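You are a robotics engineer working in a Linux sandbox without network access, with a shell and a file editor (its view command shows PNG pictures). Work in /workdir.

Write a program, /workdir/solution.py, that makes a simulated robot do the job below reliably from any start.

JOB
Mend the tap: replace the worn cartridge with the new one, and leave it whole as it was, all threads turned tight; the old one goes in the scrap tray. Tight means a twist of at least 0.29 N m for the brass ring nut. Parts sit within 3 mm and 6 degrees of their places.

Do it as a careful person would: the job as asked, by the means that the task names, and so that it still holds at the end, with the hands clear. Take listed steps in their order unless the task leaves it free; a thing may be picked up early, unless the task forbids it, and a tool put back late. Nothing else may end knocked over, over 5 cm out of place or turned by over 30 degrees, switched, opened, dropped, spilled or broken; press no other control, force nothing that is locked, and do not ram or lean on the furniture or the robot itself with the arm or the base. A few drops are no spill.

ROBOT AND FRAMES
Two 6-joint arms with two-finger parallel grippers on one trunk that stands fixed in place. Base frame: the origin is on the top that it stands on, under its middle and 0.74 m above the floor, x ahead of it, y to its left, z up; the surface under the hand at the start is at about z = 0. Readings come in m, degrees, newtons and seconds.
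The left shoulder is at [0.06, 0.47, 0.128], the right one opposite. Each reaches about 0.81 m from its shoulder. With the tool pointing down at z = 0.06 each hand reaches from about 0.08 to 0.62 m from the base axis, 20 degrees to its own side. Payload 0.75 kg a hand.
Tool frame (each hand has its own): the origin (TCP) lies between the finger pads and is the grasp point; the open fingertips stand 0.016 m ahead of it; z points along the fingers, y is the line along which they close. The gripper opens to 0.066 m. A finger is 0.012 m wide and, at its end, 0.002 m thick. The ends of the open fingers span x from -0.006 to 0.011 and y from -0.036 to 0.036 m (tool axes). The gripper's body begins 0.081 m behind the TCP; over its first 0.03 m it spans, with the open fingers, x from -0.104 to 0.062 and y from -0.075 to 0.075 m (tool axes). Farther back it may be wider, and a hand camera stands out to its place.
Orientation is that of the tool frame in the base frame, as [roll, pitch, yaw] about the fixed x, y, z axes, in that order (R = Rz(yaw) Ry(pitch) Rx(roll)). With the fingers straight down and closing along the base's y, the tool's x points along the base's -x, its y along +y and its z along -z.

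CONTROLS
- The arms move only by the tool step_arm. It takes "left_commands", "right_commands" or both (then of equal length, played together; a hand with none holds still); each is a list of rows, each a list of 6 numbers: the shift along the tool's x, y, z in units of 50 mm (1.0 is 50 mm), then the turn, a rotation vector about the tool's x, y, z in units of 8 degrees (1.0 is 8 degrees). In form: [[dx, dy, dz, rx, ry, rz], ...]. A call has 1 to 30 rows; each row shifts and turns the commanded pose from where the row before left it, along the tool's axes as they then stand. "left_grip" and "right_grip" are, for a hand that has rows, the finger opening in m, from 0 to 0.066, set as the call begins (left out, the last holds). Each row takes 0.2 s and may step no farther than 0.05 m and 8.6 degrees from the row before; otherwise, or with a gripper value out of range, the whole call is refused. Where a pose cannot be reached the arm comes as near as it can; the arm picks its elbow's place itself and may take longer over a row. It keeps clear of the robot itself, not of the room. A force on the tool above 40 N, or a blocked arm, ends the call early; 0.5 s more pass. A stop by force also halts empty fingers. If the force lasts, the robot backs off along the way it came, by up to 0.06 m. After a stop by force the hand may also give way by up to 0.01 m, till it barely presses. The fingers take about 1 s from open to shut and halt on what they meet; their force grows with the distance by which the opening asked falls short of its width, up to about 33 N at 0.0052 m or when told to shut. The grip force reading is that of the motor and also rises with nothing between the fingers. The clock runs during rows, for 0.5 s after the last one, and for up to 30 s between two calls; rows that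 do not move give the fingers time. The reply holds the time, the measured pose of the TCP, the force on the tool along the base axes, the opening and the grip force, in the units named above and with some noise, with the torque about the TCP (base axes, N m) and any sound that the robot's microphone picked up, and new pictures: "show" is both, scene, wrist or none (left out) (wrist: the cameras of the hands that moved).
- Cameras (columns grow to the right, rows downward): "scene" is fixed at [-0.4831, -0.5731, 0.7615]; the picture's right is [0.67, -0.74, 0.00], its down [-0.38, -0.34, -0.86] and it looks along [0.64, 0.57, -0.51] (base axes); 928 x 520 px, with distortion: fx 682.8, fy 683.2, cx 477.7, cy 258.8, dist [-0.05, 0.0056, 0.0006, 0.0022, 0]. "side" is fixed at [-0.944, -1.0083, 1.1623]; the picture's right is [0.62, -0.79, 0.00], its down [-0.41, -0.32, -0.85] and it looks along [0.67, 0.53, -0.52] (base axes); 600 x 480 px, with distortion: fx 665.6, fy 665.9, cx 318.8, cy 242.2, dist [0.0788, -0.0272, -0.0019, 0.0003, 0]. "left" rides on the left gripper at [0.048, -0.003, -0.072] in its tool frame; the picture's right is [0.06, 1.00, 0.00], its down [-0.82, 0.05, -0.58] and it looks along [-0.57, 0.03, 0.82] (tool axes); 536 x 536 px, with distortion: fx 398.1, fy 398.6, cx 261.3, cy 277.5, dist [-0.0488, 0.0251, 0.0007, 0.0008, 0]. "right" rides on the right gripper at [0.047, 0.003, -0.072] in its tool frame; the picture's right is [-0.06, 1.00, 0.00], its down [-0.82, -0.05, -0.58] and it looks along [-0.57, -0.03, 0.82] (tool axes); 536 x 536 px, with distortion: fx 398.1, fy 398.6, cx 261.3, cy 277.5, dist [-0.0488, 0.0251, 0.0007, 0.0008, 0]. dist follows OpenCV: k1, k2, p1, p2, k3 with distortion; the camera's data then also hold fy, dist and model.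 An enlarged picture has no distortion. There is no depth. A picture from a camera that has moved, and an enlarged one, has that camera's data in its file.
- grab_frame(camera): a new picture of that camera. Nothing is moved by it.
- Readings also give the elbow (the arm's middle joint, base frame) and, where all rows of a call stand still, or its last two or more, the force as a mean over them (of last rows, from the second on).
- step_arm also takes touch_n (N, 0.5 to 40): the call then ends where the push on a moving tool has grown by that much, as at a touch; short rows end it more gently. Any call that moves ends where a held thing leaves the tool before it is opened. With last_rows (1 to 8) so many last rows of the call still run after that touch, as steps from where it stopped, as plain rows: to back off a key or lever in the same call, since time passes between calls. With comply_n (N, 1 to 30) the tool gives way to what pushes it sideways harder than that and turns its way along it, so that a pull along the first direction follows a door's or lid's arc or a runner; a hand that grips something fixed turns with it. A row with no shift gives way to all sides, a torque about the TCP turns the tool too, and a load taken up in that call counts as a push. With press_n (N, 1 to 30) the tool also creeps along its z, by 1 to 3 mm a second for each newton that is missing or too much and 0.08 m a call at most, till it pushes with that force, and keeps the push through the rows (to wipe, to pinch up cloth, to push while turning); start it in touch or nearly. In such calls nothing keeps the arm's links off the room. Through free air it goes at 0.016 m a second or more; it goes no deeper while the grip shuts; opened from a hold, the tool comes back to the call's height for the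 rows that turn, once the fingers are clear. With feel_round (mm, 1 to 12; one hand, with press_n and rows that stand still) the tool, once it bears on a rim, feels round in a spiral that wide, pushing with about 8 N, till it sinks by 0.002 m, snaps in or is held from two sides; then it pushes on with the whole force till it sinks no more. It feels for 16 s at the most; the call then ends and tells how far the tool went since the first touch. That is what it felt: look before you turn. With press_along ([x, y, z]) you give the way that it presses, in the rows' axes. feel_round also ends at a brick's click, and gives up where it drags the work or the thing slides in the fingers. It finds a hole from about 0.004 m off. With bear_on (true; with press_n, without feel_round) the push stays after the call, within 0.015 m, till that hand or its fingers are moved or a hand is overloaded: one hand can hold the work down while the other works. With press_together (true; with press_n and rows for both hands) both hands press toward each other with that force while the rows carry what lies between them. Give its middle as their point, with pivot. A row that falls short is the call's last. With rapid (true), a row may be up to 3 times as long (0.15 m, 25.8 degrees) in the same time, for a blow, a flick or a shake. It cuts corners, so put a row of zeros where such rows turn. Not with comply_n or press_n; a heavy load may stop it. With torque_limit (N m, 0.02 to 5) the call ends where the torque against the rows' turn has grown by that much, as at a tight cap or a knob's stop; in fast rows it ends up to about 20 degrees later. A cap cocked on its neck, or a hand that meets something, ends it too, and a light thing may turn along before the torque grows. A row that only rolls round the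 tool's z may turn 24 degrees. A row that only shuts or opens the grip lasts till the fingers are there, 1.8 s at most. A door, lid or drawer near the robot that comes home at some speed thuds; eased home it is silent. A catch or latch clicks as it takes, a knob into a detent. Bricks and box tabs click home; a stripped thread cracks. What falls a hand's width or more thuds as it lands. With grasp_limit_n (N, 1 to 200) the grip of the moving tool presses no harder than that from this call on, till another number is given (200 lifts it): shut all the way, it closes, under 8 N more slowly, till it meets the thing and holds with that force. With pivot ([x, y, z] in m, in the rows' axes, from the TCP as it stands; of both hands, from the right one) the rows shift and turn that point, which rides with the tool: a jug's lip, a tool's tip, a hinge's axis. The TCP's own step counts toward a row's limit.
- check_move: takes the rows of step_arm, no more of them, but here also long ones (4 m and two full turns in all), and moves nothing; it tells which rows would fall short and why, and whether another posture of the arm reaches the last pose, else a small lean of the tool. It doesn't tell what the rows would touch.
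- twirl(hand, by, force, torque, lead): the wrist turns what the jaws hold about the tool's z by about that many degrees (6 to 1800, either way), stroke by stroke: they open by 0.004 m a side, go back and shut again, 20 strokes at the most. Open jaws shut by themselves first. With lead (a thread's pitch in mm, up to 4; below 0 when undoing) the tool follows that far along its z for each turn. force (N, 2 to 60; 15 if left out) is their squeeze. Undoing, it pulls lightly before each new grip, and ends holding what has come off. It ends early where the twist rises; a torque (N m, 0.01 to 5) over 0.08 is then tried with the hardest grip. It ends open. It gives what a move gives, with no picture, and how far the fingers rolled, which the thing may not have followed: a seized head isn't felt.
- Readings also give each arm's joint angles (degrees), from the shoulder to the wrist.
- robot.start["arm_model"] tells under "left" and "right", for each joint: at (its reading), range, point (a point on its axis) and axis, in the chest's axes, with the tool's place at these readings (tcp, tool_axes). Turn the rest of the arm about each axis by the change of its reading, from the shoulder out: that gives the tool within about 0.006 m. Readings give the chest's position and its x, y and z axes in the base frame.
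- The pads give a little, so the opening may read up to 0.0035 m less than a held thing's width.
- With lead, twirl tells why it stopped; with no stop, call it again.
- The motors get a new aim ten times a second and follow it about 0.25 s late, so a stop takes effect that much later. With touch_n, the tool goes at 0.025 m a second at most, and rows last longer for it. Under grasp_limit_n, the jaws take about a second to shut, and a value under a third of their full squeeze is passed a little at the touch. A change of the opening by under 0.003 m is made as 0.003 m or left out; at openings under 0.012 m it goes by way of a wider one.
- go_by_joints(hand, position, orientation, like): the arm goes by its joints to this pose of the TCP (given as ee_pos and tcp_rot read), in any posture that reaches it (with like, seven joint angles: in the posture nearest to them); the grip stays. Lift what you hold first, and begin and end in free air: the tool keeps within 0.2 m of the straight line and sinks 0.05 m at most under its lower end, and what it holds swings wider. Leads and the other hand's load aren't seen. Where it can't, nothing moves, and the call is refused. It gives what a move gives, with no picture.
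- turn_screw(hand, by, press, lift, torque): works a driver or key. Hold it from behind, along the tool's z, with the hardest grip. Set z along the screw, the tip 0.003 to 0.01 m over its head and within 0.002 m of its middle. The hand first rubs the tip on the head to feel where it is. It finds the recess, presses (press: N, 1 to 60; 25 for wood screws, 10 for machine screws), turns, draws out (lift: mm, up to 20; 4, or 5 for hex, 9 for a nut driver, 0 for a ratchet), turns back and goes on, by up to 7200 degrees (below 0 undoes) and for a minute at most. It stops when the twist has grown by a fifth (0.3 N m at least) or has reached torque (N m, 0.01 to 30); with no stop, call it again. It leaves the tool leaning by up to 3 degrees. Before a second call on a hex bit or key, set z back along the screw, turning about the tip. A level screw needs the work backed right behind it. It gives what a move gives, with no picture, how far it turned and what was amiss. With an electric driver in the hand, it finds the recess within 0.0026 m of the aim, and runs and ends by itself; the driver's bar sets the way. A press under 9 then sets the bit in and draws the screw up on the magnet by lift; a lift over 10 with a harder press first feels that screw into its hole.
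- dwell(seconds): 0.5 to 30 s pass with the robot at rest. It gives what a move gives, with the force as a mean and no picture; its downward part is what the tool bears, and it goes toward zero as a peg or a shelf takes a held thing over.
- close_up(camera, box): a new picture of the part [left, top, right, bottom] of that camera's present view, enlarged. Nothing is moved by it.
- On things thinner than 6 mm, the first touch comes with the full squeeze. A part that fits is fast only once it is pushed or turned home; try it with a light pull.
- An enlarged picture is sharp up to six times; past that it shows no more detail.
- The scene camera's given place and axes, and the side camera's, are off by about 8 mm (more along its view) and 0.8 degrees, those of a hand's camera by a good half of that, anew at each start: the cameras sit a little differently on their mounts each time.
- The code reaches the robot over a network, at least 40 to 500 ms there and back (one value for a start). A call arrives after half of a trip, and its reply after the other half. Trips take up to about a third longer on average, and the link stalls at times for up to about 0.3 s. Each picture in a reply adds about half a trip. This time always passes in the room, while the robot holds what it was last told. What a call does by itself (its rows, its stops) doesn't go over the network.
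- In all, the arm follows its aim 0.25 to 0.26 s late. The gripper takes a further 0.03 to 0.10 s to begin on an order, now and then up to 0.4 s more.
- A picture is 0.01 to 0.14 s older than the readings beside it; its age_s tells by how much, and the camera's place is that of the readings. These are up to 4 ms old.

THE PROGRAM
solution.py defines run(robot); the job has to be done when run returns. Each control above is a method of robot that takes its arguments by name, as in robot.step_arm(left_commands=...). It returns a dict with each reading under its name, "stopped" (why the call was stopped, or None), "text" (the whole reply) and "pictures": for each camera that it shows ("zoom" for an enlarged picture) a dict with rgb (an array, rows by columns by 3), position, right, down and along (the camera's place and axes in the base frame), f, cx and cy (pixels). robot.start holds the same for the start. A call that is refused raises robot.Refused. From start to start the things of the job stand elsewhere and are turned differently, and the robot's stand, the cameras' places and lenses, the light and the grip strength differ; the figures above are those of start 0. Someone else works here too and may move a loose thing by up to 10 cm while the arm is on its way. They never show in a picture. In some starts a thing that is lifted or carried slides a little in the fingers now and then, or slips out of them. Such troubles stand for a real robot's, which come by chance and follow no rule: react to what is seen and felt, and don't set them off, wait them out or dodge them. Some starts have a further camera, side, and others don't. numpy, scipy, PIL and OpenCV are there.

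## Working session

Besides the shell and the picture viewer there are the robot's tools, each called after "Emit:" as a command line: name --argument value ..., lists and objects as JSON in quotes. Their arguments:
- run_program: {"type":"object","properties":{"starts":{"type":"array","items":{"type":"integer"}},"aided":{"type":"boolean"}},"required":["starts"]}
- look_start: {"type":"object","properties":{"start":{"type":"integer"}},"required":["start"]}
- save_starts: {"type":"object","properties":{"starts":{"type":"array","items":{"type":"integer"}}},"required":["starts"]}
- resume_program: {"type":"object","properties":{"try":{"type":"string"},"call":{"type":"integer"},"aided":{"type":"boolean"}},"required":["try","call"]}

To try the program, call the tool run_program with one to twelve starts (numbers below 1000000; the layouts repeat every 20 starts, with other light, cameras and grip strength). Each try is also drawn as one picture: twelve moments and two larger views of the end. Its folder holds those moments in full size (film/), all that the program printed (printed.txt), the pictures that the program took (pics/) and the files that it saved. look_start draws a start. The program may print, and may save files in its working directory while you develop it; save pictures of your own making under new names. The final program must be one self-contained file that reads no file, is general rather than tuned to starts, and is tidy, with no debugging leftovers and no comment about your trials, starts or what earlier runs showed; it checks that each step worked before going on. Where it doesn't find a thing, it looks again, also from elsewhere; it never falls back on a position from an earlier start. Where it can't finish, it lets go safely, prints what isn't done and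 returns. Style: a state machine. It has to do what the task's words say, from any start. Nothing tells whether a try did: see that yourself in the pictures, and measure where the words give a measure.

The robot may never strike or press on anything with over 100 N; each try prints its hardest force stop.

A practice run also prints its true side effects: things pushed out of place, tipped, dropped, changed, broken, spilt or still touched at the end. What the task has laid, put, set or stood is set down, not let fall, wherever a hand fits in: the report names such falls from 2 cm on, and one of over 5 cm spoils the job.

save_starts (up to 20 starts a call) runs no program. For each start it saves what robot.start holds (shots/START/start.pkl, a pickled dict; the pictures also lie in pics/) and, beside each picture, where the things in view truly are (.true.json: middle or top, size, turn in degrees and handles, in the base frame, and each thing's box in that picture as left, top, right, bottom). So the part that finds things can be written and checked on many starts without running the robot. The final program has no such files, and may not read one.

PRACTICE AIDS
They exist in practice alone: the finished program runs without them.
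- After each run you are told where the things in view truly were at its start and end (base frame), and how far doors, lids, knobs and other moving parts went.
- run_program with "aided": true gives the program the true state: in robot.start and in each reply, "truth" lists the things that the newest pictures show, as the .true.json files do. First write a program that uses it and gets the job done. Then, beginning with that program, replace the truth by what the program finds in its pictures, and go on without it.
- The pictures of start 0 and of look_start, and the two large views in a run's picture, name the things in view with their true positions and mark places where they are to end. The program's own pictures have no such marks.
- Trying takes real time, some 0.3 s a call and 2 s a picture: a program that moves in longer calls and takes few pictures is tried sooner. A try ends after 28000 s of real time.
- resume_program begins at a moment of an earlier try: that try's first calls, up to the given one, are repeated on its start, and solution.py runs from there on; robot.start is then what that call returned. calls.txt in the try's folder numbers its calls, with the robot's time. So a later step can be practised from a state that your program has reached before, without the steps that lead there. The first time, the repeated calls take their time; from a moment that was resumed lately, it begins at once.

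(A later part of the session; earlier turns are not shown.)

```bash
cd /workdir; cat src/b_cam.py; cat dev/ed.py; cat src/mk.sh
```

```text
# ---------------------------------------------------------------- pictures

# How an edge shows: the colour weights that fall from inside to outside; ANY is any change of colour.
PALE, RED, BLUE, YELLOW, DARK, ANY = range(6)
CONTRAST = np.array([[0, 0, 1], [1, -1, 0], [-0.7, 0, 0.7], [0.5, 0.3, -0.8], [-1, 0, 0], [0, 0, 0]])


class View:
    """A picture and the pose of its camera (x right, y down, z along)."""

    def __init__(self, picture):
        axes = rigid(np.array([picture["right"], picture["down"], picture["along"]], float).T)
        self.pose = frame(picture["position"], axes)
        self.focal = np.array([picture["f"], picture.get("fy", picture["f"])], float)
        self.centre = np.array([picture["cx"], picture["cy"]], float)
        self.dist = np.array(picture.get("dist", np.zeros(5)), float)
        self.rgb = np.asarray(picture["rgb"]).astype(np.float32)
        self.size = np.array(self.rgb.shape[1::-1])
        self.hidden = np.zeros(self.rgb.shape[:2], np.float32)

    @lru_cache(maxsize=8)
    def blurred(self, width):
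        return cv2.GaussianBlur(self.rgb, (0, 0), width)

    def project(self, points):
        """Pixels of points given in the camera's own frame."""
        flat = points[..., :2] / np.maximum(points[..., 2:], 1e-3)
        x, y = flat[..., 0], flat[..., 1]
        k1, k2, p1, p2, k3 = self.dist
        r2 = np.minimum(x * x + y * y, 2.0)
        bulge = 1 + r2 * (k1 + r2 * (k2 + r2 * k3))
        bent = [x * bulge + 2 * p1 * x * y + p2 * (r2 + 2 * x * x), y * bulge + p1 * (r2 + 2 * y * y) + 2 * p2 * x * y]
        return np.stack(bent, -1) * self.focal + self.centre

    def pixels(self, points):
        return self.project(apply(inverse(self.pose), points))

    def scale(self, point):
        """Pixels per metre at a point of the base frame."""
        return self.focal[0] / max(apply(inverse(self.pose), point)[2], 0.03)

    def on_level(self, pixel, height):
        """The point at that height which shows at the pixel."""
        matrix = np.array([[self.focal[0], 0, self.centre[0]], [0, self.focal[1], self.centre[1]], [0, 0, 1]])
        flat = cv2.undistortPoints(np.array(pixel, float).reshape(1, 1, 2), matrix, self.dist).ravel()
        ray, eye = self.pose[:3, :3] @ np.r_[flat, 1], self.pose[:3, 3]
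        return eye + ray * (height - eye[2]) / min(ray[2], -1e-3)

    @staticmethod
    def sample(image, pixels):
        rows = np.clip(pixels, -9, 9999).reshape(-1, pixels.shape[-2], 2).astype(np.float32)
        values = cv2.remap(image, rows[..., 0], rows[..., 1], cv2.INTER_LINEAR, borderMode=cv2.BORDER_REPLICATE)
        return values.reshape(pixels.shape[:-1] + image.shape[2:])

    def shows(self, pixels, margin=3):
        inside = ((pixels > margin) & (pixels < self.size - 1 - margin)).all(-1)
        return inside & (self.sample(self.hidden, pixels) < 0.5)

    def hide(self, points, margin=0.0):
        """Rule out the part of the picture that a body with these corner points covers."""
        points = points[apply(inverse(self.pose), points)[:, 2] > 0.01]
        if len(points) > 2:
            corners = cv2.convexHull(np.round(self.pixels(points)).astype(np.int32))
            cv2.fillConvexPoly(self.hidden, corners, 1.0)
            cv2.polylines(self.hidden, [corners], True, 1.0, 1 + int(2 * margin * self.scale(points.mean(0))))

    def across(self, pixels, normals, reach):
        """Colours along each normal in half-pixel steps, smoothed along the edge."""
        steps = np.arange(-reach, reach + 0.01, 0.5)
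        lines = pixels[:, None] + steps[None, :, None] * normals[:, None]
        along = normals[:, None, ::-1] * [1, -1]
        return steps, sum(self.sample(self.rgb, lines + k * along) for k in (-1.5, -0.5, 0.5, 1.5)) / 4

    def coloured(self, colour):
        r, g, b = self.blurred(0.8).transpose(2, 0, 1)
        return {RED: r - np.maximum(g, b) > 0.5 * (r + 20), BLUE: b - r > 0.35 * (b + 20),
                YELLOW: (np.minimum(r, g) - b > 0.55 * (g + 20)) & (g > 0.55 * r)}[colour]

    def against(self, points):
        """Two masks: what has the tint seen at most of these points, and what has another and is not dark."""
        pixels = self.pixels(points)[:, None]
        pixels = pixels[self.shows(pixels)[:, 0]]
        if len(pixels) < 150:
            return np.zeros((2, *self.hidden.shape), bool)
        colours = self.blurred(1.0) + 5
        usual, light = np.median(self.sample(colours, pixels)[:, 0], 0), colours.sum(-1)
        alike = np.linalg.norm(colours / light[..., None] - usual / usual.sum(), axis=-1) < 0.05
        return alike, ~alike & (light > 0.6 * usual.sum()) & (self.hidden < 0.5)

    def blobs(self, mask, height, width):
        """Points at that height where a patch of the mask shows, about `width` across."""
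        _, _, stats, middles = cv2.connectedComponentsWithStats(mask.astype(np.uint8))
        points = [(self.on_level(middle, height), area) for middle, area in zip(middles[1:], stats[1:, 4]) if area > 15]
        return [point for point, area in points if 0.4 < np.sqrt(area) / (width * self.scale(point)) < 1.7]

    def buttons(self):
        return self.blobs(self.coloured(RED), BUTTON_TOP, 0.02)


# ---------------------------------------------------------------- outlines

class Edges:
    """Points on a model's edges, their outward normals and how each shows."""

    def __init__(self, points, normals, kinds):
        self.points, self.normals = points, normals
        self.kinds = np.broadcast_to(kinds, len(points))

    def __len__(self):
        return len(self.points)

    def __add__(self, other):
        return Edges(np.r_[self.points, other.points], np.r_[self.normals, other.normals],
                     np.r_[self.kinds, other.kinds])

    def only(self, keep):
        return Edges(self.points[keep], self.normals[keep], self.kinds[keep])

    def sparse(self):
        return self.only(slice(0, None, 2))

    def moved(self, pose):
        return Edges(apply(pose, self.points), self.normals @ pose[:3, :3].T, self.kinds)


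NO_EDGES = Edges(np.zeros((0, 3)), np.zeros((0, 3)), ANY)


def line_edges(eye, start, end, outward, count, kind, rounding=0.0):
    start, end = np.array(start, float), np.array(end, float)
    normal = unit(np.cross(end - start, eye - start))
    normal *= np.sign(normal @ outward)
    points = start + np.linspace(0, 1, count)[:, None] * (end - start) + rounding * normal
    return Edges(points, np.tile(normal, (count, 1)), kind)


def circle_edges(eye, radius, height, kind, count=48):
    angles = np.arange(count) * 2 * np.pi / count
    outward = np.c_[np.cos(angles), np.sin(angles), 0 * angles]
    points = outward * radius + UP * height
    normals = unit(np.cross(np.cross(UP, outward), eye - points))
    return Edges(points, normals * np.sign((normals * outward).sum(1))[:, None], kind)


def flank_edges(eye, radius, bottom, top, kind, count=6):
    """The two straight outlines of an upright cylinder."""
    edges, distance = NO_EDGES, norm(eye[:2])
    if distance > 1.2 * radius:
        for side in (-1, 1):
            outward = toward(np.arctan2(eye[1], eye[0]) + side * np.arccos(radius / distance))
            edges += line_edges(eye, outward * radius + UP * bottom, outward * radius + UP * top, outward, count, kind)
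    return edges


def slab_edges(eye, size, corner, kind, rounding=0.002):
    """The outline of a slab on the table; `size` is its half length, half width and height."""
    edges = NO_EDGES
    for axis, side in ((0, 1), (0, -1), (1, 1), (1, -1)):
        outward, along = side * np.eye(3)[axis], np.eye(3)[1 - axis] * (size[1 - axis] - corner)
        beyond = eye @ outward > size[axis]
        middle = outward * (size[axis] - rounding) + UP * (rounding if beyond else size[2] - rounding)
        edges += line_edges(eye, middle - along, middle + along, outward, 28, kind, rounding)
        if eye @ outward > size[axis] + 0.25 * eye[2]:
            crease = outward * (size[axis] - 0.0006) + UP * (size[2] - 0.0006)
            edges += line_edges(eye, crease - along, crease + along, outward, 20, ANY)
    return edges


def behind_cylinder(points, eye, radius, bottom, top):
    ray = eye - points
    a = (ray[:, :2] ** 2).sum(1) + 1e-12
    b = (points[:, :2] * ray[:, :2]).sum(1)
    room = b * b - a * ((points[:, :2] ** 2).sum(1) - radius ** 2)
    root = np.sqrt(np.maximum(room, 0))
    ends = (np.array([[bottom], [top]]) - points[:, 2]) / (ray[:, 2] + 1e-12)
    first = np.maximum(np.maximum((-b - root) / a, ends.min(0)), 0)
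    last = np.minimum(np.minimum((-b + root) / a, ends.max(0)), 1)
    return (room > 0) & (last > first)


def behind_box(points, eye, low, high):
    ends = (np.array([low, high])[:, None] - points) / (eye - points + 1e-12)
    return np.minimum(ends.max(0).min(1), 1) > np.maximum(ends.min(0).max(1), 0)


def contrast(inner, outer, kinds):
    """How strongly edges of these kinds show between two colours; the edges run along the last axis but one."""
    change = inner - outer
    strength = np.where(kinds == ANY, np.linalg.norm(change, axis=-1) / 1.7, (change * CONTRAST[kinds]).sum(-1))
    return strength / ((inner + outer).mean(-1) / 2 + 40)


def nearest_edges(view, edges, reach):
    """Where each edge point (camera frame) is seen: the strongest step within reach, nearer ones preferred."""
    pixels = view.project(edges.points)
    normals = unit(view.project(edges.points + 1e-4 * edges.normals) - pixels)
    steps, colours = view.across(pixels, normals, reach + 1)
    steps, strength = steps[1:-1], contrast(colours[:, :-2], colours[:, 2:], edges.kinds[:, None])
    middle = strength[:, 1:-1]
    peaks = (middle >= strength[:, :-2]) & (middle > strength[:, 2:])
    merit = np.where(peaks, np.minimum(middle, 0.25), 0) * np.exp(-(steps[1:-1] / reach) ** 2)
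    best, rows = merit.argmax(1) + 1, np.arange(len(pixels))
    a, b, c = (strength[rows, best + k] for k in (-1, 0, 1))
    offsets = steps[best] + 0.25 * np.clip((a - c) / (a - 2 * b + c - 1e-9), -1, 1)
    weights = np.clip((b - 0.02) / 0.08, 0, 1) * (merit.max(1) > 0)
    return pixels + offsets[:, None] * normals, normals, weights


def sweep(view, edges, poses, stride, least=1.0):
    """How well the edges show (up to 1) at each of many poses that lie about `stride` metres apart.

    Edges out of sight do not count against a pose while the share `least` of them is in sight.
    """
    if len(edges) < 8:
        return np.zeros(len(poses))
    if len(poses) > 900:
        return np.concatenate([sweep(view, edges, half, stride, least) for half in np.array_split(poses, 2)])
    gap = float(np.clip(round(0.8 * stride * view.scale(poses[len(poses) // 2, :3, 3])), 1.5, 24))
    poses = inverse(view.pose) @ poses
    swings = poses[:, :3, :3].transpose(0, 2, 1)
    points = edges.points @ swings + poses[:, None, :3, 3]
    pixels = view.project(points)
    normals = unit(view.project(points + 1e-4 * edges.normals @ swings) - pixels)
    inner, outer = (view.sample(view.blurred(gap / 2), pixels + side * gap * normals) for side in (-1, 1))
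    strength, shown = np.clip(contrast(inner, outer, edges.kinds) / 0.3, -0.7, 1), view.shows(pixels)
    return (strength * shown).sum(1) / np.maximum(shown.sum(1), least * len(edges))


def search(view, outline, centres, moves, stride, least=1.0):
    """The best score and pose among all `moves` of all `centres`."""
    best = (-1.0, centres[0])
    for centre in centres:
        edges = outline(apply(inverse(centre), view.pose[:3, 3]))
        scores = sweep(view, edges.sparse(), centre @ moves, stride, least)
        if scores.max() > best[0]:
            best = (scores.max(), centre @ moves[scores.argmax()])
    return best


class Fit:
    """A model's pose, fitted to a picture's edges under a Gaussian prior.

    `outline(eye)` gives the model's visible edges; `spread` is the prior's covariance for a nudge of `expected`.
    `share` tells how much of the outline the picture bears out, to within the model's own `roughness`; `support`
    is the length borne out less half the length that is not, in pixels; `length` is the two together, in metres.
    """

    NOISE = 0.6

    def __init__(self, view, outline, expected, spread, start=None, reaches=(5, 3, 2.5), roughness=0.0):
        whiten = np.linalg.cholesky(np.linalg.inv(spread)).T
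        step = np.zeros(6) if start is None else step_of(inverse(expected) @ start)
        prior = inverse(view.pose) @ expected
        self.knowledge, self.share, self.support, self.length = np.zeros((6, 6)), 0.0, 0.0, 0.0
        for reach in reaches:
            pose = prior @ nudge(step)
            edges = outline(inverse(pose)[:3, 3])
            if len(edges):
                edges = edges.only(view.shows(view.project(apply(pose, edges.points))))
            if len(edges) < 16:
                self.share = 0.0
                break
            seen, normals, weights = nearest_edges(view, edges.moved(pose), reach)

            def misses(trial):
                return ((view.project(apply(prior @ nudge(trial), edges.points)) - seen) * normals).sum(1)

            rates = jacobian(misses, step, [1e-5] * 6)
            for scale in (reach / 2, reach / 3, reach / 4, reach / 5):
                miss = misses(step)
                trust = weights / (1 + (miss / scale) ** 2) ** 2 / max(self.NOISE, scale) ** 2
                self.knowledge = rates.T @ (rates * trust[:, None])
                step = step - np.linalg.solve(self.knowledge + whiten.T @ whiten,
                                              rates.T @ (miss * trust) + whiten.T @ whiten @ step)
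            close = abs(misses(step)) < max(0.8, roughness * view.scale(expected[:3, 3]))
            borne = close & (weights > 0.25)
            self.share = borne.mean()
            shown, missing = (5 * len(np.unique(seen[which] // 5, axis=0)) for which in (borne, ~borne))
            self.support, self.length = shown - missing / 2, (shown + missing) / view.scale(expected[:3, 3])
        self.pose = expected @ nudge(step)


# ---------------------------------------------------------------- the fingers, in the tool frame

TIP = 0.016
PAD = np.array([0.003, 0, 0.011])       # the middle of the pads' ends
MIRRORS = (np.array([1, -1, 1]), np.array([1, 1, 1]))


def finger_lines(width):
    """One finger's three outlines as (start, end, outward); the other finger is its mirror image."""
    y = width / 2 - 0.0002
    back, back_way = np.array([-0.0023, y, TIP]), np.array([-0.371, 0.1047, -1])
    flank, flank_way = np.array([0.00766, y + 0.0018, TIP]), np.array([0.197, 0.4446, -1])
    return ((back + 0.002 * back_way, back + 0.04 * back_way, [-0.3, -1, 0]),
            ([-0.0008, y, TIP], [0.0076, y + 0.0002, TIP + 0.0003], [0, -1, 0.3]),
            (flank + 0.001 * flank_way, flank + 0.014 * flank_way, [1, 0.3, 1]))


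def hide_fingers(view, mount, width):
    for mirror in MIRRORS:
        (back, low, _), _, (flank, high, _) = finger_lines(width)
        corners = np.array([back + 1.6 * (low - back), [-0.0026, width / 2, TIP], [0.0094, width / 2, TIP],
                            [0.0094, width / 2 + 0.002, TIP], flank + 3 * (high - flank)])
        pixels = view.project(apply(inverse(mount), corners * mirror))
        aside = pixels[-1, 0] + 400 * mirror[1]
        polygon = np.r_[pixels, [[aside, pixels[-1, 1]], [aside, 2000], [pixels[0, 0], 2000]]]
        cv2.fillPoly(view.hidden, [np.round(polygon).astype(np.int32)], 1.0)
    view.hidden = cv2.dilate(view.hidden, np.ones((9, 9), np.uint8))


def find_mount(view, tool, width):
    """The camera's true pose in the tool frame, from the fingers' outlines; None where they are not made out."""
    def outline(eye):
        return sum((line_edges(eye, start * mirror, end * mirror, outward * mirror, count, DARK) for mirror in MIRRORS
                    for (start, end, outward), count in zip(finger_lines(width), (16, 8, 12))), NO_EDGES)

    shifts = span(0.015, 0.001)
    _, start = search(view, outline, [tool], nudges(shifts, shifts, shifts), 0.001)
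    fit = Fit(view, outline, tool, spread_of(0.006, 0.3 * DEG), start, reaches=(6, 4, 2.5, 2))
    return inverse(fit.pose) @ view.pose if fit.share > 0.7 else None


import os
def edit(path,*pairs):
    path=os.path.join('/workdir/src',path); s=open(path).read()
    for a,b in zip(pairs[::2],pairs[1::2]):
        if s.count(a)!=1: print('!!',s.count(a),'x',repr(a[:70])); continue
        s=s.replace(a,b)
    open(path,'w').write(s)
def swap(path,start,end,new):
    path=os.path.join('/workdir/src',path); s=open(path).read(); a=s.index(start); b=s.index(end,a+1) if end else len(s)
    open(path,'w').write(s[:a]+new+s[b:])
#!/bin/bash
cd /workdir/src; cat [a-y]_*.py > ../solution.py; [ "$1" = final ] || cat z_dev.py >> ../solution.py; python3 -m py_compile ../solution.py; wc -l ../solution.py
```

```bash
cd /workdir; cat src/f_room.py src/g_plan.py
```

```text
# ---------------------------------------------------------------- the room: obstacles, free places and ways

SAFE_HEIGHT = 0.32


class Solid:
    """A convex obstacle with these corner points; for a hand it reaches down to the table."""

    def __init__(self, pose, points, margin=0.0):
        self.points = apply(pose, points)
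        hull = ConvexHull(np.r_[self.points, self.points * [1, 1, 0] - 0.05 * UP])
        self.planes = np.unique(hull.equations.round(5), axis=0) - [0, 0, 0, margin]
        self.low, self.high = hull.min_bound - margin, hull.max_bound + margin

    def distances(self, points, limit):
        """How far each point is from it, up to the limit."""
        near = ((points > self.low - limit) & (points < self.high + limit)).all(-1)
        distances = np.full(near.shape, limit)
        distances[near] = (points[near] @ self.planes[:, :3].T + self.planes[:, 3]).max(-1)
        return distances


@lru_cache(maxsize=32)
def hand_points(opening):
    """Points on the fingers and the hand's body, in the tool frame."""
    fingers = [(x, side * (opening / 2 + y), TIP - 0.076 * s) for s in np.linspace(0, 1, 7) for side in (-1, 1)
               for x in (-0.003 - 0.028 * s, 0.0094 + 0.015 * s) for y in (0.008 * s, 0.002 + 0.034 * s)]
    return np.r_[fingers, HAND_BODY]


def clears_table(tools, opening):
    """Whether fingertips, body and camera stay off the table, by more the farther they are from the tips."""
    points = np.r_[hand_points(opening)[:56], grid((-0.104, 0.062), (-0.075, 0.075), (-0.081,)), [[0.065, 0, -0.058]]]
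    return (tools[..., 2, :3] @ points.T + tools[..., 2, 3:] > 0.001 + 0.07 * (TIP - points[:, 2])).all(-1)


def round_about(position, pose):
    """The pose, which is given for the origin, at that position and at all headings."""
    return [upright(position, yaw) @ pose for yaw in YAWS]


def vantages(arm, point, distance, back, rolls):
    """Tool poses from which the camera sees the point; the hand leans where the point is far."""
    bearing = arm.chain.bearing(point)
    return [hand_down(point, bearing, lean * DEG) @ upright(0, -roll * DEG) @ frame([back, 0, -distance])
            for lean in (0, 10, 20, 30, 40, 50) for roll in rolls]


class Room:
    """What stands on the table, where the table is bare, and how a hand gets about."""

    CELL = 0.01

    def __init__(self, arms):
        pole = frame(UP * 0.07, turn([0, -19 * DEG, 0]))
        self.solids = {"robot": [Solid(frame(), drum(0.058, 0, 0.045)), Solid(frame(), drum(0.046, 0, 0.095)),
                                 Solid(pole, drum(0.029, 0, 0.6))]}
        for arm in arms:
            base = at_height(frame(arm.chain.shoulder), 0)
            self.solids["robot"] += [Solid(base, drum(0.118, 0, 0.02)), Solid(base, drum(0.077, 0, 0.17)),
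                                     Solid(base, brick((-0.22, -0.06, 0), (0, 0.06, 0.06)))]
        self.cells = grid(np.arange(-0.3, 0.7, self.CELL), span(0.8, self.CELL), (0.0,))
        self.free = np.zeros(len(self.cells))
        self.charted, self.wall = False, np.inf

    def set_tap(self, tap):
        pieces = (brick(-np.array(PLATE) * [1, 1, 0], PLATE), brick(*SPOUT), drum(0.029, 0, COLLAR_TOP))
        self.solids["tap"] = [Solid(tap, piece) for piece in pieces]

    def set_leaflet(self, pose):
        depth, width, height = LEAFLET
        foot, ridge = grid((-depth, depth), (-width, width), (0,)), grid((LEAFLET_RIDGE,), (-width, width), (height,))
        self.solids["leaflet"] = [Solid(pose, np.r_[foot, ridge], 0.012)]

    def set_tray(self, pose):
        x, y, z = TRAY
        pieces = [brick((-x, -y, 0), (x, y, TRAY_FLOOR))]
        for side in (-1, 1):
            pieces += [brick((-x, side * y, 0), (x, side * (y - 0.008), z)),
                       brick((side * x, -y, 0), (side * (x - 0.008), y, z))]
        self.solids["tray"] = [Solid(pose, piece) for piece in pieces]

    def set_part(self, part):
        self.solids[part.name] = [Solid(part.pose, piece) for piece in part.shape.pieces]

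    def mask(self, view):
        """Rule out the parts of a picture that known things cover."""
        for name, solids in self.solids.items():
            for solid in solids if name != "wall" else ():
                view.hide(solid.points, 0.005)

    def chart(self, views, tap):
        """Note how far round each cell the table is bare: most views show it in the tint that it has round the tap.

        Whatever lies beyond the table's far edge is taken for a wall.
        """
        votes = np.zeros(len(self.cells))
        near = self.cells[abs(np.linalg.norm(self.cells - tap[:3, 3], axis=1) - 0.18) < 0.09]
        for view in views:
            self.mask(view)
            pixels, (alike, other) = view.pixels(self.cells)[:, None], view.against(near)
            votes += (view.shows(pixels) * view.sample(alike - 0.9 * other.astype(np.float32), pixels))[:, 0]
        rows = np.unique(self.cells[:, 0])
        free = cv2.distanceTransform((votes > 0.05).reshape(len(rows), -1).astype(np.uint8), cv2.DIST_L2, 5) * self.CELL
        self.wall = max([tap[0, 3] + 0.35, *(rows[(free > 0.035).sum(1) > 10] + 0.03)])
        self.solids["wall"] = [Solid(frame(), brick((self.wall, -2, 0), (2, 2, 2)))]
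        self.free, self.charted = free.ravel(), True

    def rule_out(self, point):
        self.free = np.minimum(self.free, np.linalg.norm(self.cells - point * [1, 1, 0], axis=1) - 0.03)

    def strays(self, view, shape):
        """Points where the view shows something of the shape's size that is not one of the known things."""
        self.mask(view)
        return view.blobs(view.against(self.cells[self.free > 0.01])[1], 0.7 * shape.radius, 2 * shape.radius)

    def distances(self, points, skip=(), limit=0.03):
        """How far each point is from the nearest obstacle, up to the limit."""
        distances = np.full(points.shape[:-1], limit)
        low, high = points.reshape(-1, 3).min(0) - limit, points.reshape(-1, 3).max(0) + limit
        for solid in (solid for name, solids in self.solids.items() if name not in skip for solid in solids):
            if (solid.high > low).all() and (solid.low < high).all():
                distances = np.minimum(distances, solid.distances(points, limit))
        return distances

    def sees(self, eye, point):
        """Whether nothing known stands between the eye and a point in the open."""
        room = self.distances(point)
        return room < 0 or self.distances(np.linspace(point, eye, 16)[1:]).min() > min(room, 0.012)

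    def clearances(self, arm, tools, opening, load=NO_POINTS, skip=()):
        """The room left round hand, forearm and load at each tool pose."""
        points = np.r_[hand_points(opening), load]
        return self.distances(np.array([np.r_[apply(tool, points), arm.chain.forearm(tool)] for tool in tools]),
                              skip).min(1)

    def ranked(self, arm, tools, opening, load=NO_POINTS, skip=(), need=0.008, back=0.05):
        """Those of the tool poses that the arm gets to from `back` behind them, the roomiest and plainest first."""
        tools = [tool for tool in tools if max(map(arm.chain.stretch, (raised(tool, back), backed(tool, back)))) < 0.97]
        if tools:
            gaps = np.minimum(self.clearances(arm, tools, opening, load, skip),
                              self.clearances(arm, [backed(tool, back) for tool in tools], opening, NO_POINTS, skip))
            costs = [0.004 * abs(arm.chain.roll(tool)) + 0.04 * lean_of(tool) for tool in tools] - gaps
            yield from (tools[i] for i in np.argsort(costs)
                        if gaps[i] > need and arm.reaches(tools[i]) and arm.reaches(backed(tools[i], back)))

    def best(self, *args, **options):
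        return next(self.ranked(*args, **options), None)

    def places(self, radius, cost, skip=()):
        """Bare places for a part of that radius, a little apart and the cheapest first."""
        cells = self.cells[self.free > radius + 0.016]
        cells = cells[self.distances(cells, skip, 0.1) > radius + 0.032]
        cells = cells[np.argsort([cost(cell) for cell in cells])]
        while len(cells):
            yield cells[0]
            cells = cells[np.linalg.norm(cells - cells[0], axis=1) > 0.019]

    def routes(self, chain, start, target):
        """Ways up, across and down: the low ones first, then the high ones, then those drawn in toward the shoulder."""
        level = max(start[2, 3], target[2, 3])
        if not self.charted and apart(start, target) > 0.15:
            level = max(level, SAFE_HEIGHT)
        heights = np.arange(level, 0.38, 0.02)
        if self.charted:
            heights = np.r_[heights, np.arange(level, min(start[2, 3], target[2, 3]), -0.03)]
        for stretch in (0.95, 0.65, 0.5):
            for height in heights:
                ends = [at_height(end, height) for end in (start, target)]
                inner = [chain.drawn_in(end, stretch) for end in ends] if stretch < 0.9 else []
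                yield [start, chain.drawn_in(ends[0]), *inner, chain.drawn_in(ends[1]), target]

    @staticmethod
    def climbs(chain, end):
        """Ways from a pose up to the safe height that step aside first, the shortest first."""
        for step in sorted(grid(span(0.12, 0.04), span(0.12, 0.04), (0.0, 0.04, 0.1)), key=norm):
            aside = chain.drawn_in(frame(step) @ end)
            if norm(chain.wrist(aside)[:2]) > 0.16:
                yield [end, aside, chain.drawn_in(at_height(aside, SAFE_HEIGHT + 0.02))]

    def route(self, arm, target, opening=None):
        """The first clear way of the hand to the target, or None."""
        def clear(route):
            course = arm.chain.course(route, 0.015)
            lowest = [apply(tool, np.r_[load, [UP * TIP]])[:, 2].min() for tool in route[:1] + course]
            return min(lowest) > min(0.015, lowest[0] - 0.002) \
                and self.clearances(arm, course, width, load).min() > need

        def detours():
            up, down = (next(filter(clear, self.climbs(arm.chain, end)), None) for end in (start, target))
            for stretch in (0.95, 0.65, 0.5) if up and down else ():
                yield up + [arm.chain.drawn_in(way[-1], stretch) for way in (up, down)] + down[::-1]

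        start, load = arm.pose, arm.load
        width = arm.width if len(load) else max(arm.width, opening or 0)
        roomy = min(0.02, self.clearances(arm, [start, target], width, load).min() - 0.002)
        for need in (roomy, min(roomy, 0.006) - 0.002):
            for routes in (self.routes(arm.chain, start, target), detours()):
                for route in filter(clear, routes):
                    return route[1:]
        return None

    def travel(self, arm, target, opening=None):
        """Take the hand to the target; if it is empty, with that opening."""
        route = self.route(arm, target, opening)
        if route is None:
            raise Trouble(f"there is no clear way for the {arm.hand} hand")
        if len(arm.load):
            arm.move(*route, stride=0.02)
        else:
            arm.move(*route, stride=0.03, grip=opening)


# ---------------------------------------------------------------- parts, and how to move them

class Grip(NamedTuple):
    """The tool's pose in a part's frame, and what the gripper then reads."""

    pose: np.ndarray
    width: float

    @property
    def opening(self):
        return min(OPEN, self.width + 0.022)


def grips_at(base, leans, width):
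    """Grips that close along the y of a frame and come down its z at these leans, with the camera on either side."""
    return [Grip(base @ hand_down(0, heading, lean * DEG) @ frame(-PAD), width)
            for lean in sorted(leans, key=abs) for heading in (0, np.pi)]


def grips_round(shape, waist, width):
    """Grips across a round part at all leans; the waist moves so that the fingertips stay off the part's ends."""
    grips = []
    for lean in sorted(range(-174, 181, 6), key=abs):
        dip = 0.007 * abs(np.cos(lean * DEG)) + 0.0072 * abs(np.sin(lean * DEG))
        height = max(waist, dip) if abs(lean) < 60 else min(waist, shape.height - dip) if abs(lean) > 120 else waist
        grips += grips_at(upright(UP * height, np.pi / 2), (lean,), width)
    return grips


def grips_along(shape, radius):
    """Grips on the two ends of a round part that lies on its side, that far from its axis."""
    return grips_at(frame([0, radius, shape.height / 2], turn([-np.pi / 2, 0, 0])), (0,), shape.height - 0.0005)


def lever_grips(shape, width):
    """Across the hub, along it from below or by its ends, and by the handle's flats or edges.

    Those in which the handle would meet the hand's body are left out.
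    """
    all_round = range(-168, 181, 12)
    grips = grips_at(frame(UP * 0.011), all_round, width)
    grips += grips_at(upright(UP * 0.008, np.pi / 2), range(126, 235, 6), width)
    for side, along in grid((1, -1), (0.017, -0.015)):
        flats = shape.HANDLE @ frame([along, 0, 0], turn([side * np.pi / 2, 0, 0]))
        grips += grips_at(flats, range(-36, 37, 18), 0.005)
    for along in (0.015, 0.0, -0.015):
        grips += grips_at(shape.HANDLE @ frame([along, 0, -0.002]), range(-36, 37, 12), 0.019)
    ends = grips_at(frame(UP * shape.height / 2, turn([-np.pi / 2, 0, 0])), all_round, shape.height - 0.0005)
    grips += [Grip(backed(grip.pose, 0.008), grip.width) for grip in ends]
    return [grip for grip in grips if apply(inverse(grip.pose), shape.hull)[:, 2].min() > -0.055]


class Part:
    """A loose part of the tap; heights are those of its foot, or from its foot."""

    def __init__(self, name, seat, bite, grasp, width, waists=(), ends=None, prod=None, ledge=None):
        self.name, self.shape = name, SHAPES[name]
        self.seat = seat        # where it belongs on the tap
        self.bite = bite        # how far above its seat it begins to resist
        self.grasp = grasp      # where the TCP takes it from straight above
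        self.straight = Grip(hand_down(UP * grasp, np.pi), width)
        self.grips = [self.straight]
        for waist in waists:    # height and width of each place round which it can be taken at any lean
            self.grips += grips_round(self.shape, *waist)
        if ends is not None:    # how far from its axis it can be taken by its ends
            self.grips += grips_along(self.shape, ends)
        self.prod = prod        # the opening with which the fingertips press on its top
        self.ledge = ledge or self.shape.height     # the height of the top on which they press
        self.yaw = 0.0          # how it is turned on the tap
        self.pose = None        # where it lies, or last lay
        self.stops = []         # where it has been set down on its present way
        self.guesses = []       # the doubtful poses at which it has been tried for
        self.misses = []        # the tool poses with which it has been tried for in vain
        self.grip = None        # how it is held, as last seen
        self.taken = None       # how it is held, as it was taken or last slid

    def load(self, grip):
        return apply(inverse(grip.pose), self.shape.hull)

    def hover(self, grip):
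        """How far behind that grip the fingertips are clear of it."""
        return max(TIP + 0.014 - self.load(grip)[:, 2].min(), 0.025)

    def tools(self, pose, grip):
        return self.shape.aliases(pose) @ grip.pose


def stage(pose):
    """How many regrasps a part is from standing: 0 upright, 1 on its side, 2 upside down."""
    return int(tilt_of(pose) > 45 * DEG) + int(tilt_of(pose) > 120 * DEG)


# What a place must offer: nothing, that the arm which finishes the part's way gets at it, or a whole step onward.
ANYWHERE, HANDED, ONWARD = range(3)


class Planner:
    """Chooses how a part is taken and set down, so that each move brings it nearer to the tap or the tray."""

    def __init__(self, room, part, arms, tap, tray, loose):
        self.room, self.part, self.arms, self.tap, self.tray = room, part, arms, tap, tray
        self.loose = np.array([apply(other.pose, other.shape.middle) - tap[:3, 3] for other in loose]).reshape(-1, 3)
        self.releases, self.verdicts = part.shape.releases(), {}
        self.stages = [next((stage(pose) for pose in self.releases if clears_table(pose @ grip.pose, grip.opening)), 2)
                       for grip in part.grips]
        self.last_legs = [(arms[0], part.straight)]
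        if tray is not None:
            legs = ((arm, grip) for grip in part.grips[:27] for arm in arms if self.into_tray(arm, grip) is not None)
            self.last_legs = list(islice(legs, 3))
        self.finisher = self.last_legs[0][0] if self.last_legs else arms[0]

    def take_at(self, arm, pose, grip, need, back=0.05):
        """The best tool pose with which the arm has that grip on the part at that pose, or None.

        One that has failed before counts only as a last resort, when next to no room is asked for.
        """
        ground = self.part.shape.lowest(pose)
        tools = self.part.tools(pose, grip)
        tools = tools[clears_table(raised(tools, -ground if ground < 0.015 else 0.0), grip.opening)]
        for miss in self.part.misses if need > 0.002 else ():
            tools = [tool for tool in tools if apart(tool, miss) > 0.02 or norm(step_of(inverse(miss) @ tool)) > 0.3]
        return self.room.best(arm, tools, grip.opening, skip=(self.part.name,), need=need, back=back)

    def settings(self, arm, grip, release, point, need):
        """The tool poses with which the arm sets the part down at the point, the best first."""
        return self.room.ranked(arm, round_about(point, release @ grip.pose), grip.opening, self.part.load(grip),
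                                (self.part.name,), need)

    def into_tray(self, arm, grip):
        """The tool pose that stands the part in the tray, or None."""
        release = raised(self.releases[0], TRAY_FLOOR + 0.006)
        return next(self.settings(arm, grip, release, self.tray[:3, 3], 0.005), None)

    def leads_on(self, pose, demand):
        """Whether the part, let go at that pose, is at a place that meets the demand."""
        if stage(pose) == 0:
            point = apply(pose, self.part.shape.middle) * [1, 1, 0]
            pose = upright(point, 0 if self.part.shape.spins(frame()) else yaw_of(pose)) @ self.releases[0]
        if demand == HANDED:
            legs = [(self.finisher, grip) for grip in self.part.grips]
        elif stage(pose):
            legs = [(arm, grip) for grip, reached in zip(self.part.grips, self.stages) if reached < stage(pose)
                    for arm in self.arms]
        else:
            legs = self.last_legs
        key = (demand, *pose.round(3).ravel())
        if demand != ANYWHERE and key not in self.verdicts:
            self.verdicts[key] = any(self.take_at(arm, pose, grip, 0.018, 0.07) is not None for arm, grip in legs)
        return self.verdicts.get(key, True)

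    def crowding(self, point):
        """How far the part, on its way between the tap and the point, comes over the other loose parts."""
        way, shape = (point - self.tap[:3, 3])[:2], self.part.shape
        nearest = np.clip(self.loose[:, :2] @ way / (way @ way), 0, 1)[:, None] * way
        gaps = np.linalg.norm(self.loose[:, :2] - nearest, axis=1)
        return np.maximum(0.055 + shape.radius + norm(shape.middle[:2]) - gaps, 0).sum()

    def place(self, arm, grip, release, demand, need=0.025):
        """The tool pose that sets the part on the table in that pose, at a place that meets the demand, or None.

        The earlier a part comes off the tap, the farther out it goes, so that the next need not pass over it.
        The tips of fingers that point down may reach the table a little before the part does.
        """
        def cost(point):
            reach = max(norm((point - each.chain.shoulder)[:2]) for each in (arm, self.finisher)[:1 + bool(demand)])
            return abs(norm(point - self.tap[:3, 3]) - distance) + 0.8 * reach \
                + 3 * (max(reach - 0.48, 0.26 - reach, 0.04 - point[0], 0) + self.crowding(point))

        shape, tool = self.part.shape, release @ grip.pose
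        distance = 2.2 * self.part.seat - 0.12
        if clears_table(raised(tool, 0.01 if lean_of(tool) < 25 * DEG else 0.0), grip.opening):
            for point in islice(self.room.places(shape.radius + norm(shape.middle[:2]), cost, (self.part.name,)), 90):
                if any(stage(pose) == stage(release) and norm((apply(pose, shape.middle) - point)[:2]) < 0.03
                       for pose in self.part.stops):
                    continue
                for tool in islice(self.settings(arm, grip, release, point, need), 1 if shape.spins(release) else 8):
                    if self.leads_on(tool @ inverse(grip.pose), demand):
                        return tool
        return None

    def aims(self):
        """The poses in which to let go of the part, each with a demand on the place, the most useful first."""
        return [(release, demand) for reached in range(3) for demand in (ONWARD, HANDED, ANYWHERE)
                for release in self.releases if stage(release) == reached]

    def gains(self, arm, release, demand):
        """Whether the part is better off after the arm has set it down like this."""
        return stage(release) < stage(self.part.pose) or demand == ONWARD \
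            or demand == HANDED and arm is not self.finisher

    def setting(self, arm, grip):
        """The most useful tool pose that sets the held part down, or None; the last resort is to leave it as held."""
        aims = sorted(self.aims(), key=lambda aim: not self.gains(arm, *aim))
        aims.append((self.part.shape.resting((hand_down(0, 0) @ inverse(grip.pose))[:3, :3]), ANYWHERE))
        tools = (self.place(arm, grip, *aim, need) for aim in aims for need in (0.025, 0.012))
        return next((tool for tool in tools if tool is not None), None)

    def way(self, due):
        """Arm, grip and tool pose that take the part onward, or None; if it is `due`, to its goal if may be."""
        pose = self.part.pose
        for need in (0.008, 0.001):
            for arm, grip in self.last_legs if due and tilt_of(pose) < 5 * DEG else ():
                tool = self.take_at(arm, pose, grip, need)
                if tool is not None:
                    return arm, grip, tool
            ways = [(arm, grip, self.take_at(arm, pose, grip, need)) for grip in self.part.grips for arm in self.arms]
            ways = [way for way in ways if way[2] is not None]
            for release, demand in self.aims():
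                def strain(way):
                    arm, grip, tool = way
                    return max(lean_of(tool), lean_of(release @ grip.pose)) + 0.2 * lean_of(tool) \
                        + 0.2 * (arm is not self.finisher) + 0.3 * max(-tool[2, 0], 0)

                tries = Counter()
                for arm, grip, tool in sorted(ways, key=strain):
                    if self.gains(arm, release, demand) and clears_table(release @ grip.pose, grip.opening):
                        tries[arm] += 1
                        if tries[arm] < 3 and self.place(arm, grip, release, demand) is not None:
                            return arm, grip, tool
        return None
```

```bash
cd /workdir; cat src/z_dev.py; grep -h -i "make_out" runs/04[5-9]_*/printed.txt runs/050_*/printed.txt | head -60
```

```text
# DEV
import pickle, traceback, time as _time
np.set_printoptions(precision=1, suppress=True, linewidth=220)
LOG=open('log.txt','w',buffering=1)
_print=print
def log(*a): _print(*a,file=LOG)
DEV=dict(t=0,truth={},pic=0,M=None,recs=[],n=0)
def _wrap(cls,name,after=None,before=None):
    f=getattr(cls,name)
    def g(self,*a,**k):
        if before: before(self,*a,**k)
        r=f(self,*a,**k)
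        if after: after(self,r,*a,**k)
        return r
    setattr(cls,name,g)
def rel(P):
    M=DEV['M']; P=inverse(M.tap)@P if M.survey else P
    return '%s tilt%s hd%.0f'%(P[:3,3]*1e3,P[:2,2]/DEG,heading_of(P)/DEG if P[2,2]<0 else yaw_of(P)/DEG)
def held(s):
    p=DEV['M'].part
    return 'held '+rel(s.pose@inverse(p.grip.pose)) if p is not None and p.grip is not None else ''
def _read(s,r,reply):
    DEV['t']=reply['time']; s.last=reply
    if reply.get('truth'): DEV['truth']={t['name']:t for t in reply['truth'] if 'centre' in t}
    x=[l for l in reply['text'].split('\n') if not l.startswith(('left','right','chest','time','stops so')) or 'out of reach' in l]
    if reply['stopped'] or x: log('    ! t%.0f'%reply['time'],reply['stopped'],x)
_wrap(Arm,'read',_read)
TN={'worn cartridge':'worn cartridge','new cartridge':'new cartridge','ring nut':'brass ring nut','white ring':'white','dome':'chrome dome','lever':'tap lever','button':'red index button'}
def tru(part):
    if part is None: return ''
    return [(t['centre'],t['foot_top_z'][0],t['yaw'],t['tilt']) for n,t in DEV['truth'].items() if TN[part.name] in n]
def _look(s,v):
    DEV['pic']+=1; DEV['view']=v; v.n=DEV['pic']
    p=DEV['frame']['pictures'][s.hand]; M=DEV['M']
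    if DEV['frame'].get('truth'): DEV['truth']={t['name']:t for t in DEV['frame']['truth'] if 'centre' in t}
    DEV['recs'].append(dict(n=v.n,t=DEV['t'],state=DEV.get('state'),part=M.part and M.part.name,hand=s.hand,pics={'p':dict({k:x for k,x in p.items() if k!='rgb'},png=cv2.imencode('.png',p['rgb'][:,:,::-1])[1])},tool=s.pose,mount=s.mount,width=s.width,tap=M.survey and M.tap,truth=DEV['frame'].get('truth'),grip=M.part and M.part.grip and M.part.grip.pose,taken=M.part and M.part.taken and M.part.taken.pose,pose=M.part and M.part.pose,q=s.q))
_wrap(Arm,'look',_look)
def _fit(s,r,view,outline,expected,*a,**k):
    if not hasattr(view,'n') or DEV.get('quiet'): return
    DEV['recs'][view.n-1].setdefault('fits',[]).append((s.pose,s.share))
    log('    fit#%d %.2f d%s at'%(view.n,s.share,step_of(inverse(expected)@s.pose)*[1e3,1e3,1e3,57,57,57]),rel(s.pose),tru(DEV['M'].part))
_wrap(Fit,'__init__',_fit)
def _move(s,r,*a,**k):
    if k.get('force') is not None: log('      step',rel(s.pose),'load %.1f F %.1f w%.1f'%(k['force'],s.force,s.width*1e3))
_wrap(Arm,'move',_move)
_wrap(Arm,'push',lambda s,r,t,*a,**k:log('    push to %.1f'%(t[2,3]*1e3),a,'left %.1f'%(r*1e3),rel(s.pose),'F %.1f'%s.force,held(s)))
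_wrap(Arm,'settle',lambda s,r,t,*a,**k:log('    settle',rel(s.pose),'miss',(s.pose-t)[:3,3]*1e3))
_wrap(Arm,'grip',lambda s,r,o:log('    grip %.0f -> %.1f'%(o*1e3,s.width*1e3),s.last[s.hand+'_gripper_force']))
_wrap(Arm,'spin',lambda s,r,a,*x,**k:log('    spin %.1f'%(a/DEG),r,'T %.2f'%s.twist,rel(s.pose)))
_wrap(Room,'travel',lambda s,r,arm,t,*a,**k:log('    travel',arm.hand,rel(arm.pose),'t%.0f'%DEV['t']))
def _fn(name,fmt):
    f=globals()[name]
    def g(*a,**k):
        r=f(*a,**k); log('    '+name,fmt(r)); return r
    globals()[name]=g
_fn('find_leaflet',lambda r:(r[0][:2,3]*1e3,round(yaw_of(r[0])/DEG-90),round(r[1],2)))
_fn('find_tray',lambda r:(round(r[0],2),r[1][:2,3]*1e3,round(yaw_of(r[1])/DEG)))
_fn('tap_under',lambda r:(round(r[0],2),r[1][:2,3]*1e3,round(yaw_of(r[1])/DEG)))
_fn('find_mount',lambda r:None if r is None else r[:3,3]*1e3)
_wrap(Arm,'forget_aim',before=lambda s:log('    FORGET',(s.aim-s.neutral(s.q))/DEG,s.q/DEG))
def _sq(f):
    def g(s,*a):
        DEV['quiet']=True
        try: return f(s,*a)
        finally: DEV['quiet']=False
    return g
Mender.sight_tap=_sq(Mender.sight_tap)
_wrap(Survey,'add',lambda s,r,a,v,f:log('    share %.2f'%f.share))
_wrap(Mender,'sight_tap',lambda s,r,*a:log('  sight',s.arm.hand,a,'%.1f'%(r*1e3),s.tap[:2,3]*1e3,'%.1f'%(yaw_of(s.tap)/DEG)))
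def _state(name):
    def before(s,*a):
        DEV['state']=name
        if name!='plan': log('== %s %s t%.0f cpu%.0f'%(name,s.part.name if s.part else '',DEV['t'],_time.process_time()))
    _wrap(Mender,name,before=before)
for _n in 'look_round find_tap calibrate take_stock plan take_off unscrew pick_up lay_down put_on press_home inspect review screw_on tighten find recover finish give_up'.split(): _state(_n)
def print(*a): _print(*a); log('TROUBLE',*a,'t%.0f'%DEV['t'])
def _quiet(name,after):
    f=globals()[name]
    def g(*a,**k):
        q=DEV.get('quiet'); DEV['quiet']=True; t=_time.process_time()
        try: r=f(*a,**k)
        finally: DEV['quiet']=q
        if not q: after(r,_time.process_time()-t,*a)
        return r
    globals()[name]=g
def _name(shape): return next(n for n,s in SHAPES.items() if s is shape)
TN['lever with button']='tap lever'
def _note(view,shape,r): DEV['recs'][view.n-1].update(part=_name(shape)); DEV['recs'][view.n-1].setdefault('fits',[]).append((r[1],r[0]))
def _d(a,b): return '%s %s'%((b-a)[:3,3]*1e3,turn_of(b[:3,:3]@a[:3,:3].T)/DEG)
_quiet('find_part',lambda r,t,view,shape,guess,*a:(_note(view,shape,(r[0].share,r[1])),log('    part#%d %.2f d'%(view.n,r[0].share),_d(guess,r[1]),'at',rel(r[1]),'tilt %.0f'%(tilt_of(r[1])/DEG),tru(DEV['M'].part))))
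_quiet('find_held',lambda r,t,view,shape,tool,taken:(_note(view,shape,r),log('    held#%d %.2f %s d'%(view.n,r[0],'SLID' if r[2] else ''),_d(inverse(tool)@taken,inverse(tool)@r[1]),'tilt %.0f'%(tilt_of(r[1])/DEG),tru(DEV['M'].part))))
_quiet('make_out',lambda r,t,views,shape,g,*a:([_note(v,shape,r) for v in views],log('  MADE OUT',[v.n for v in views],len(g),'%.2f'%r[0],apply(r[1],shape.middle)*1e3,'tilt %.0f cpu %.0f'%(tilt_of(r[1])/DEG,t),[x for n,x in ((n,(t['centre'],t['tilt'])) for n,t in DEV['truth'].items()) if TN[_name(shape)] in n])))
_wrap(Room,'strays',lambda s,r,v,sh:log('    strays#%s'%getattr(v,'n',''),[p[:2]*1e3 for p in r]))
def _lean(t): return 'lean %.0f (x%+.2f y%+.2f)'%(lean_of(t)/DEG,t[2,0],t[2,1])
_wrap(Planner,'way',lambda s,r,**k:log('  NO WAY') if r is None else log('  WAY',r[0].hand,'grip',next(i for i,g in enumerate(s.part.grips) if g is r[1]),_lean(r[2]),'from tilt %.0f'%(tilt_of(s.part.pose)/DEG),'cpu%.0f'%_time.process_time()))
_wrap(Mender,'place_for',lambda s,r:log('  PLACE',s.arm.hand,r[:3,3]*1e3,_lean(r),'tilt %.0f'%(tilt_of(r@inverse(s.part.grip.pose))/DEG),'cpu%.0f'%_time.process_time()))
_wrap(Mender,'lever_yaw',lambda s,r:log('  LEVER YAW %.1f'%(r/DEG),tru(s.lever)))
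_wrap(Mender,'take_stock',lambda s,r:log('  lever yaw %.1f'%(s.lever.yaw/DEG),'errors',[a.errors/DEG for a in s.arms]))
class _Robot:
    def __init__(s,r): s.r=r
    def __getattr__(s,n): return getattr(s.r,n)
    def check_move(s,**k): r=s.r.check_move(**k); log('    CHECK',r['text'][:90]); return r
    def grab_frame(s,**k): DEV['frame']=s.r.grab_frame(**k); return DEV['frame']
def run(robot):
    robot=_Robot(robot)
    M=DEV['M']=Mender.__new__(Mender); M.survey=None
    try:
        M.__init__(robot); M.run()
    except Exception:
        log(traceback.format_exc()); _print('CRASH',traceback.format_exc()[-150:])
    pickle.dump(DEV['recs'],open('rec.pkl','wb'))
    pickle.dump(dict(cells=M.room.cells,free=M.room.free,solids={n:[x.points for x in s] for n,s in M.room.solids.items()}),open('room.pkl','wb'))
```

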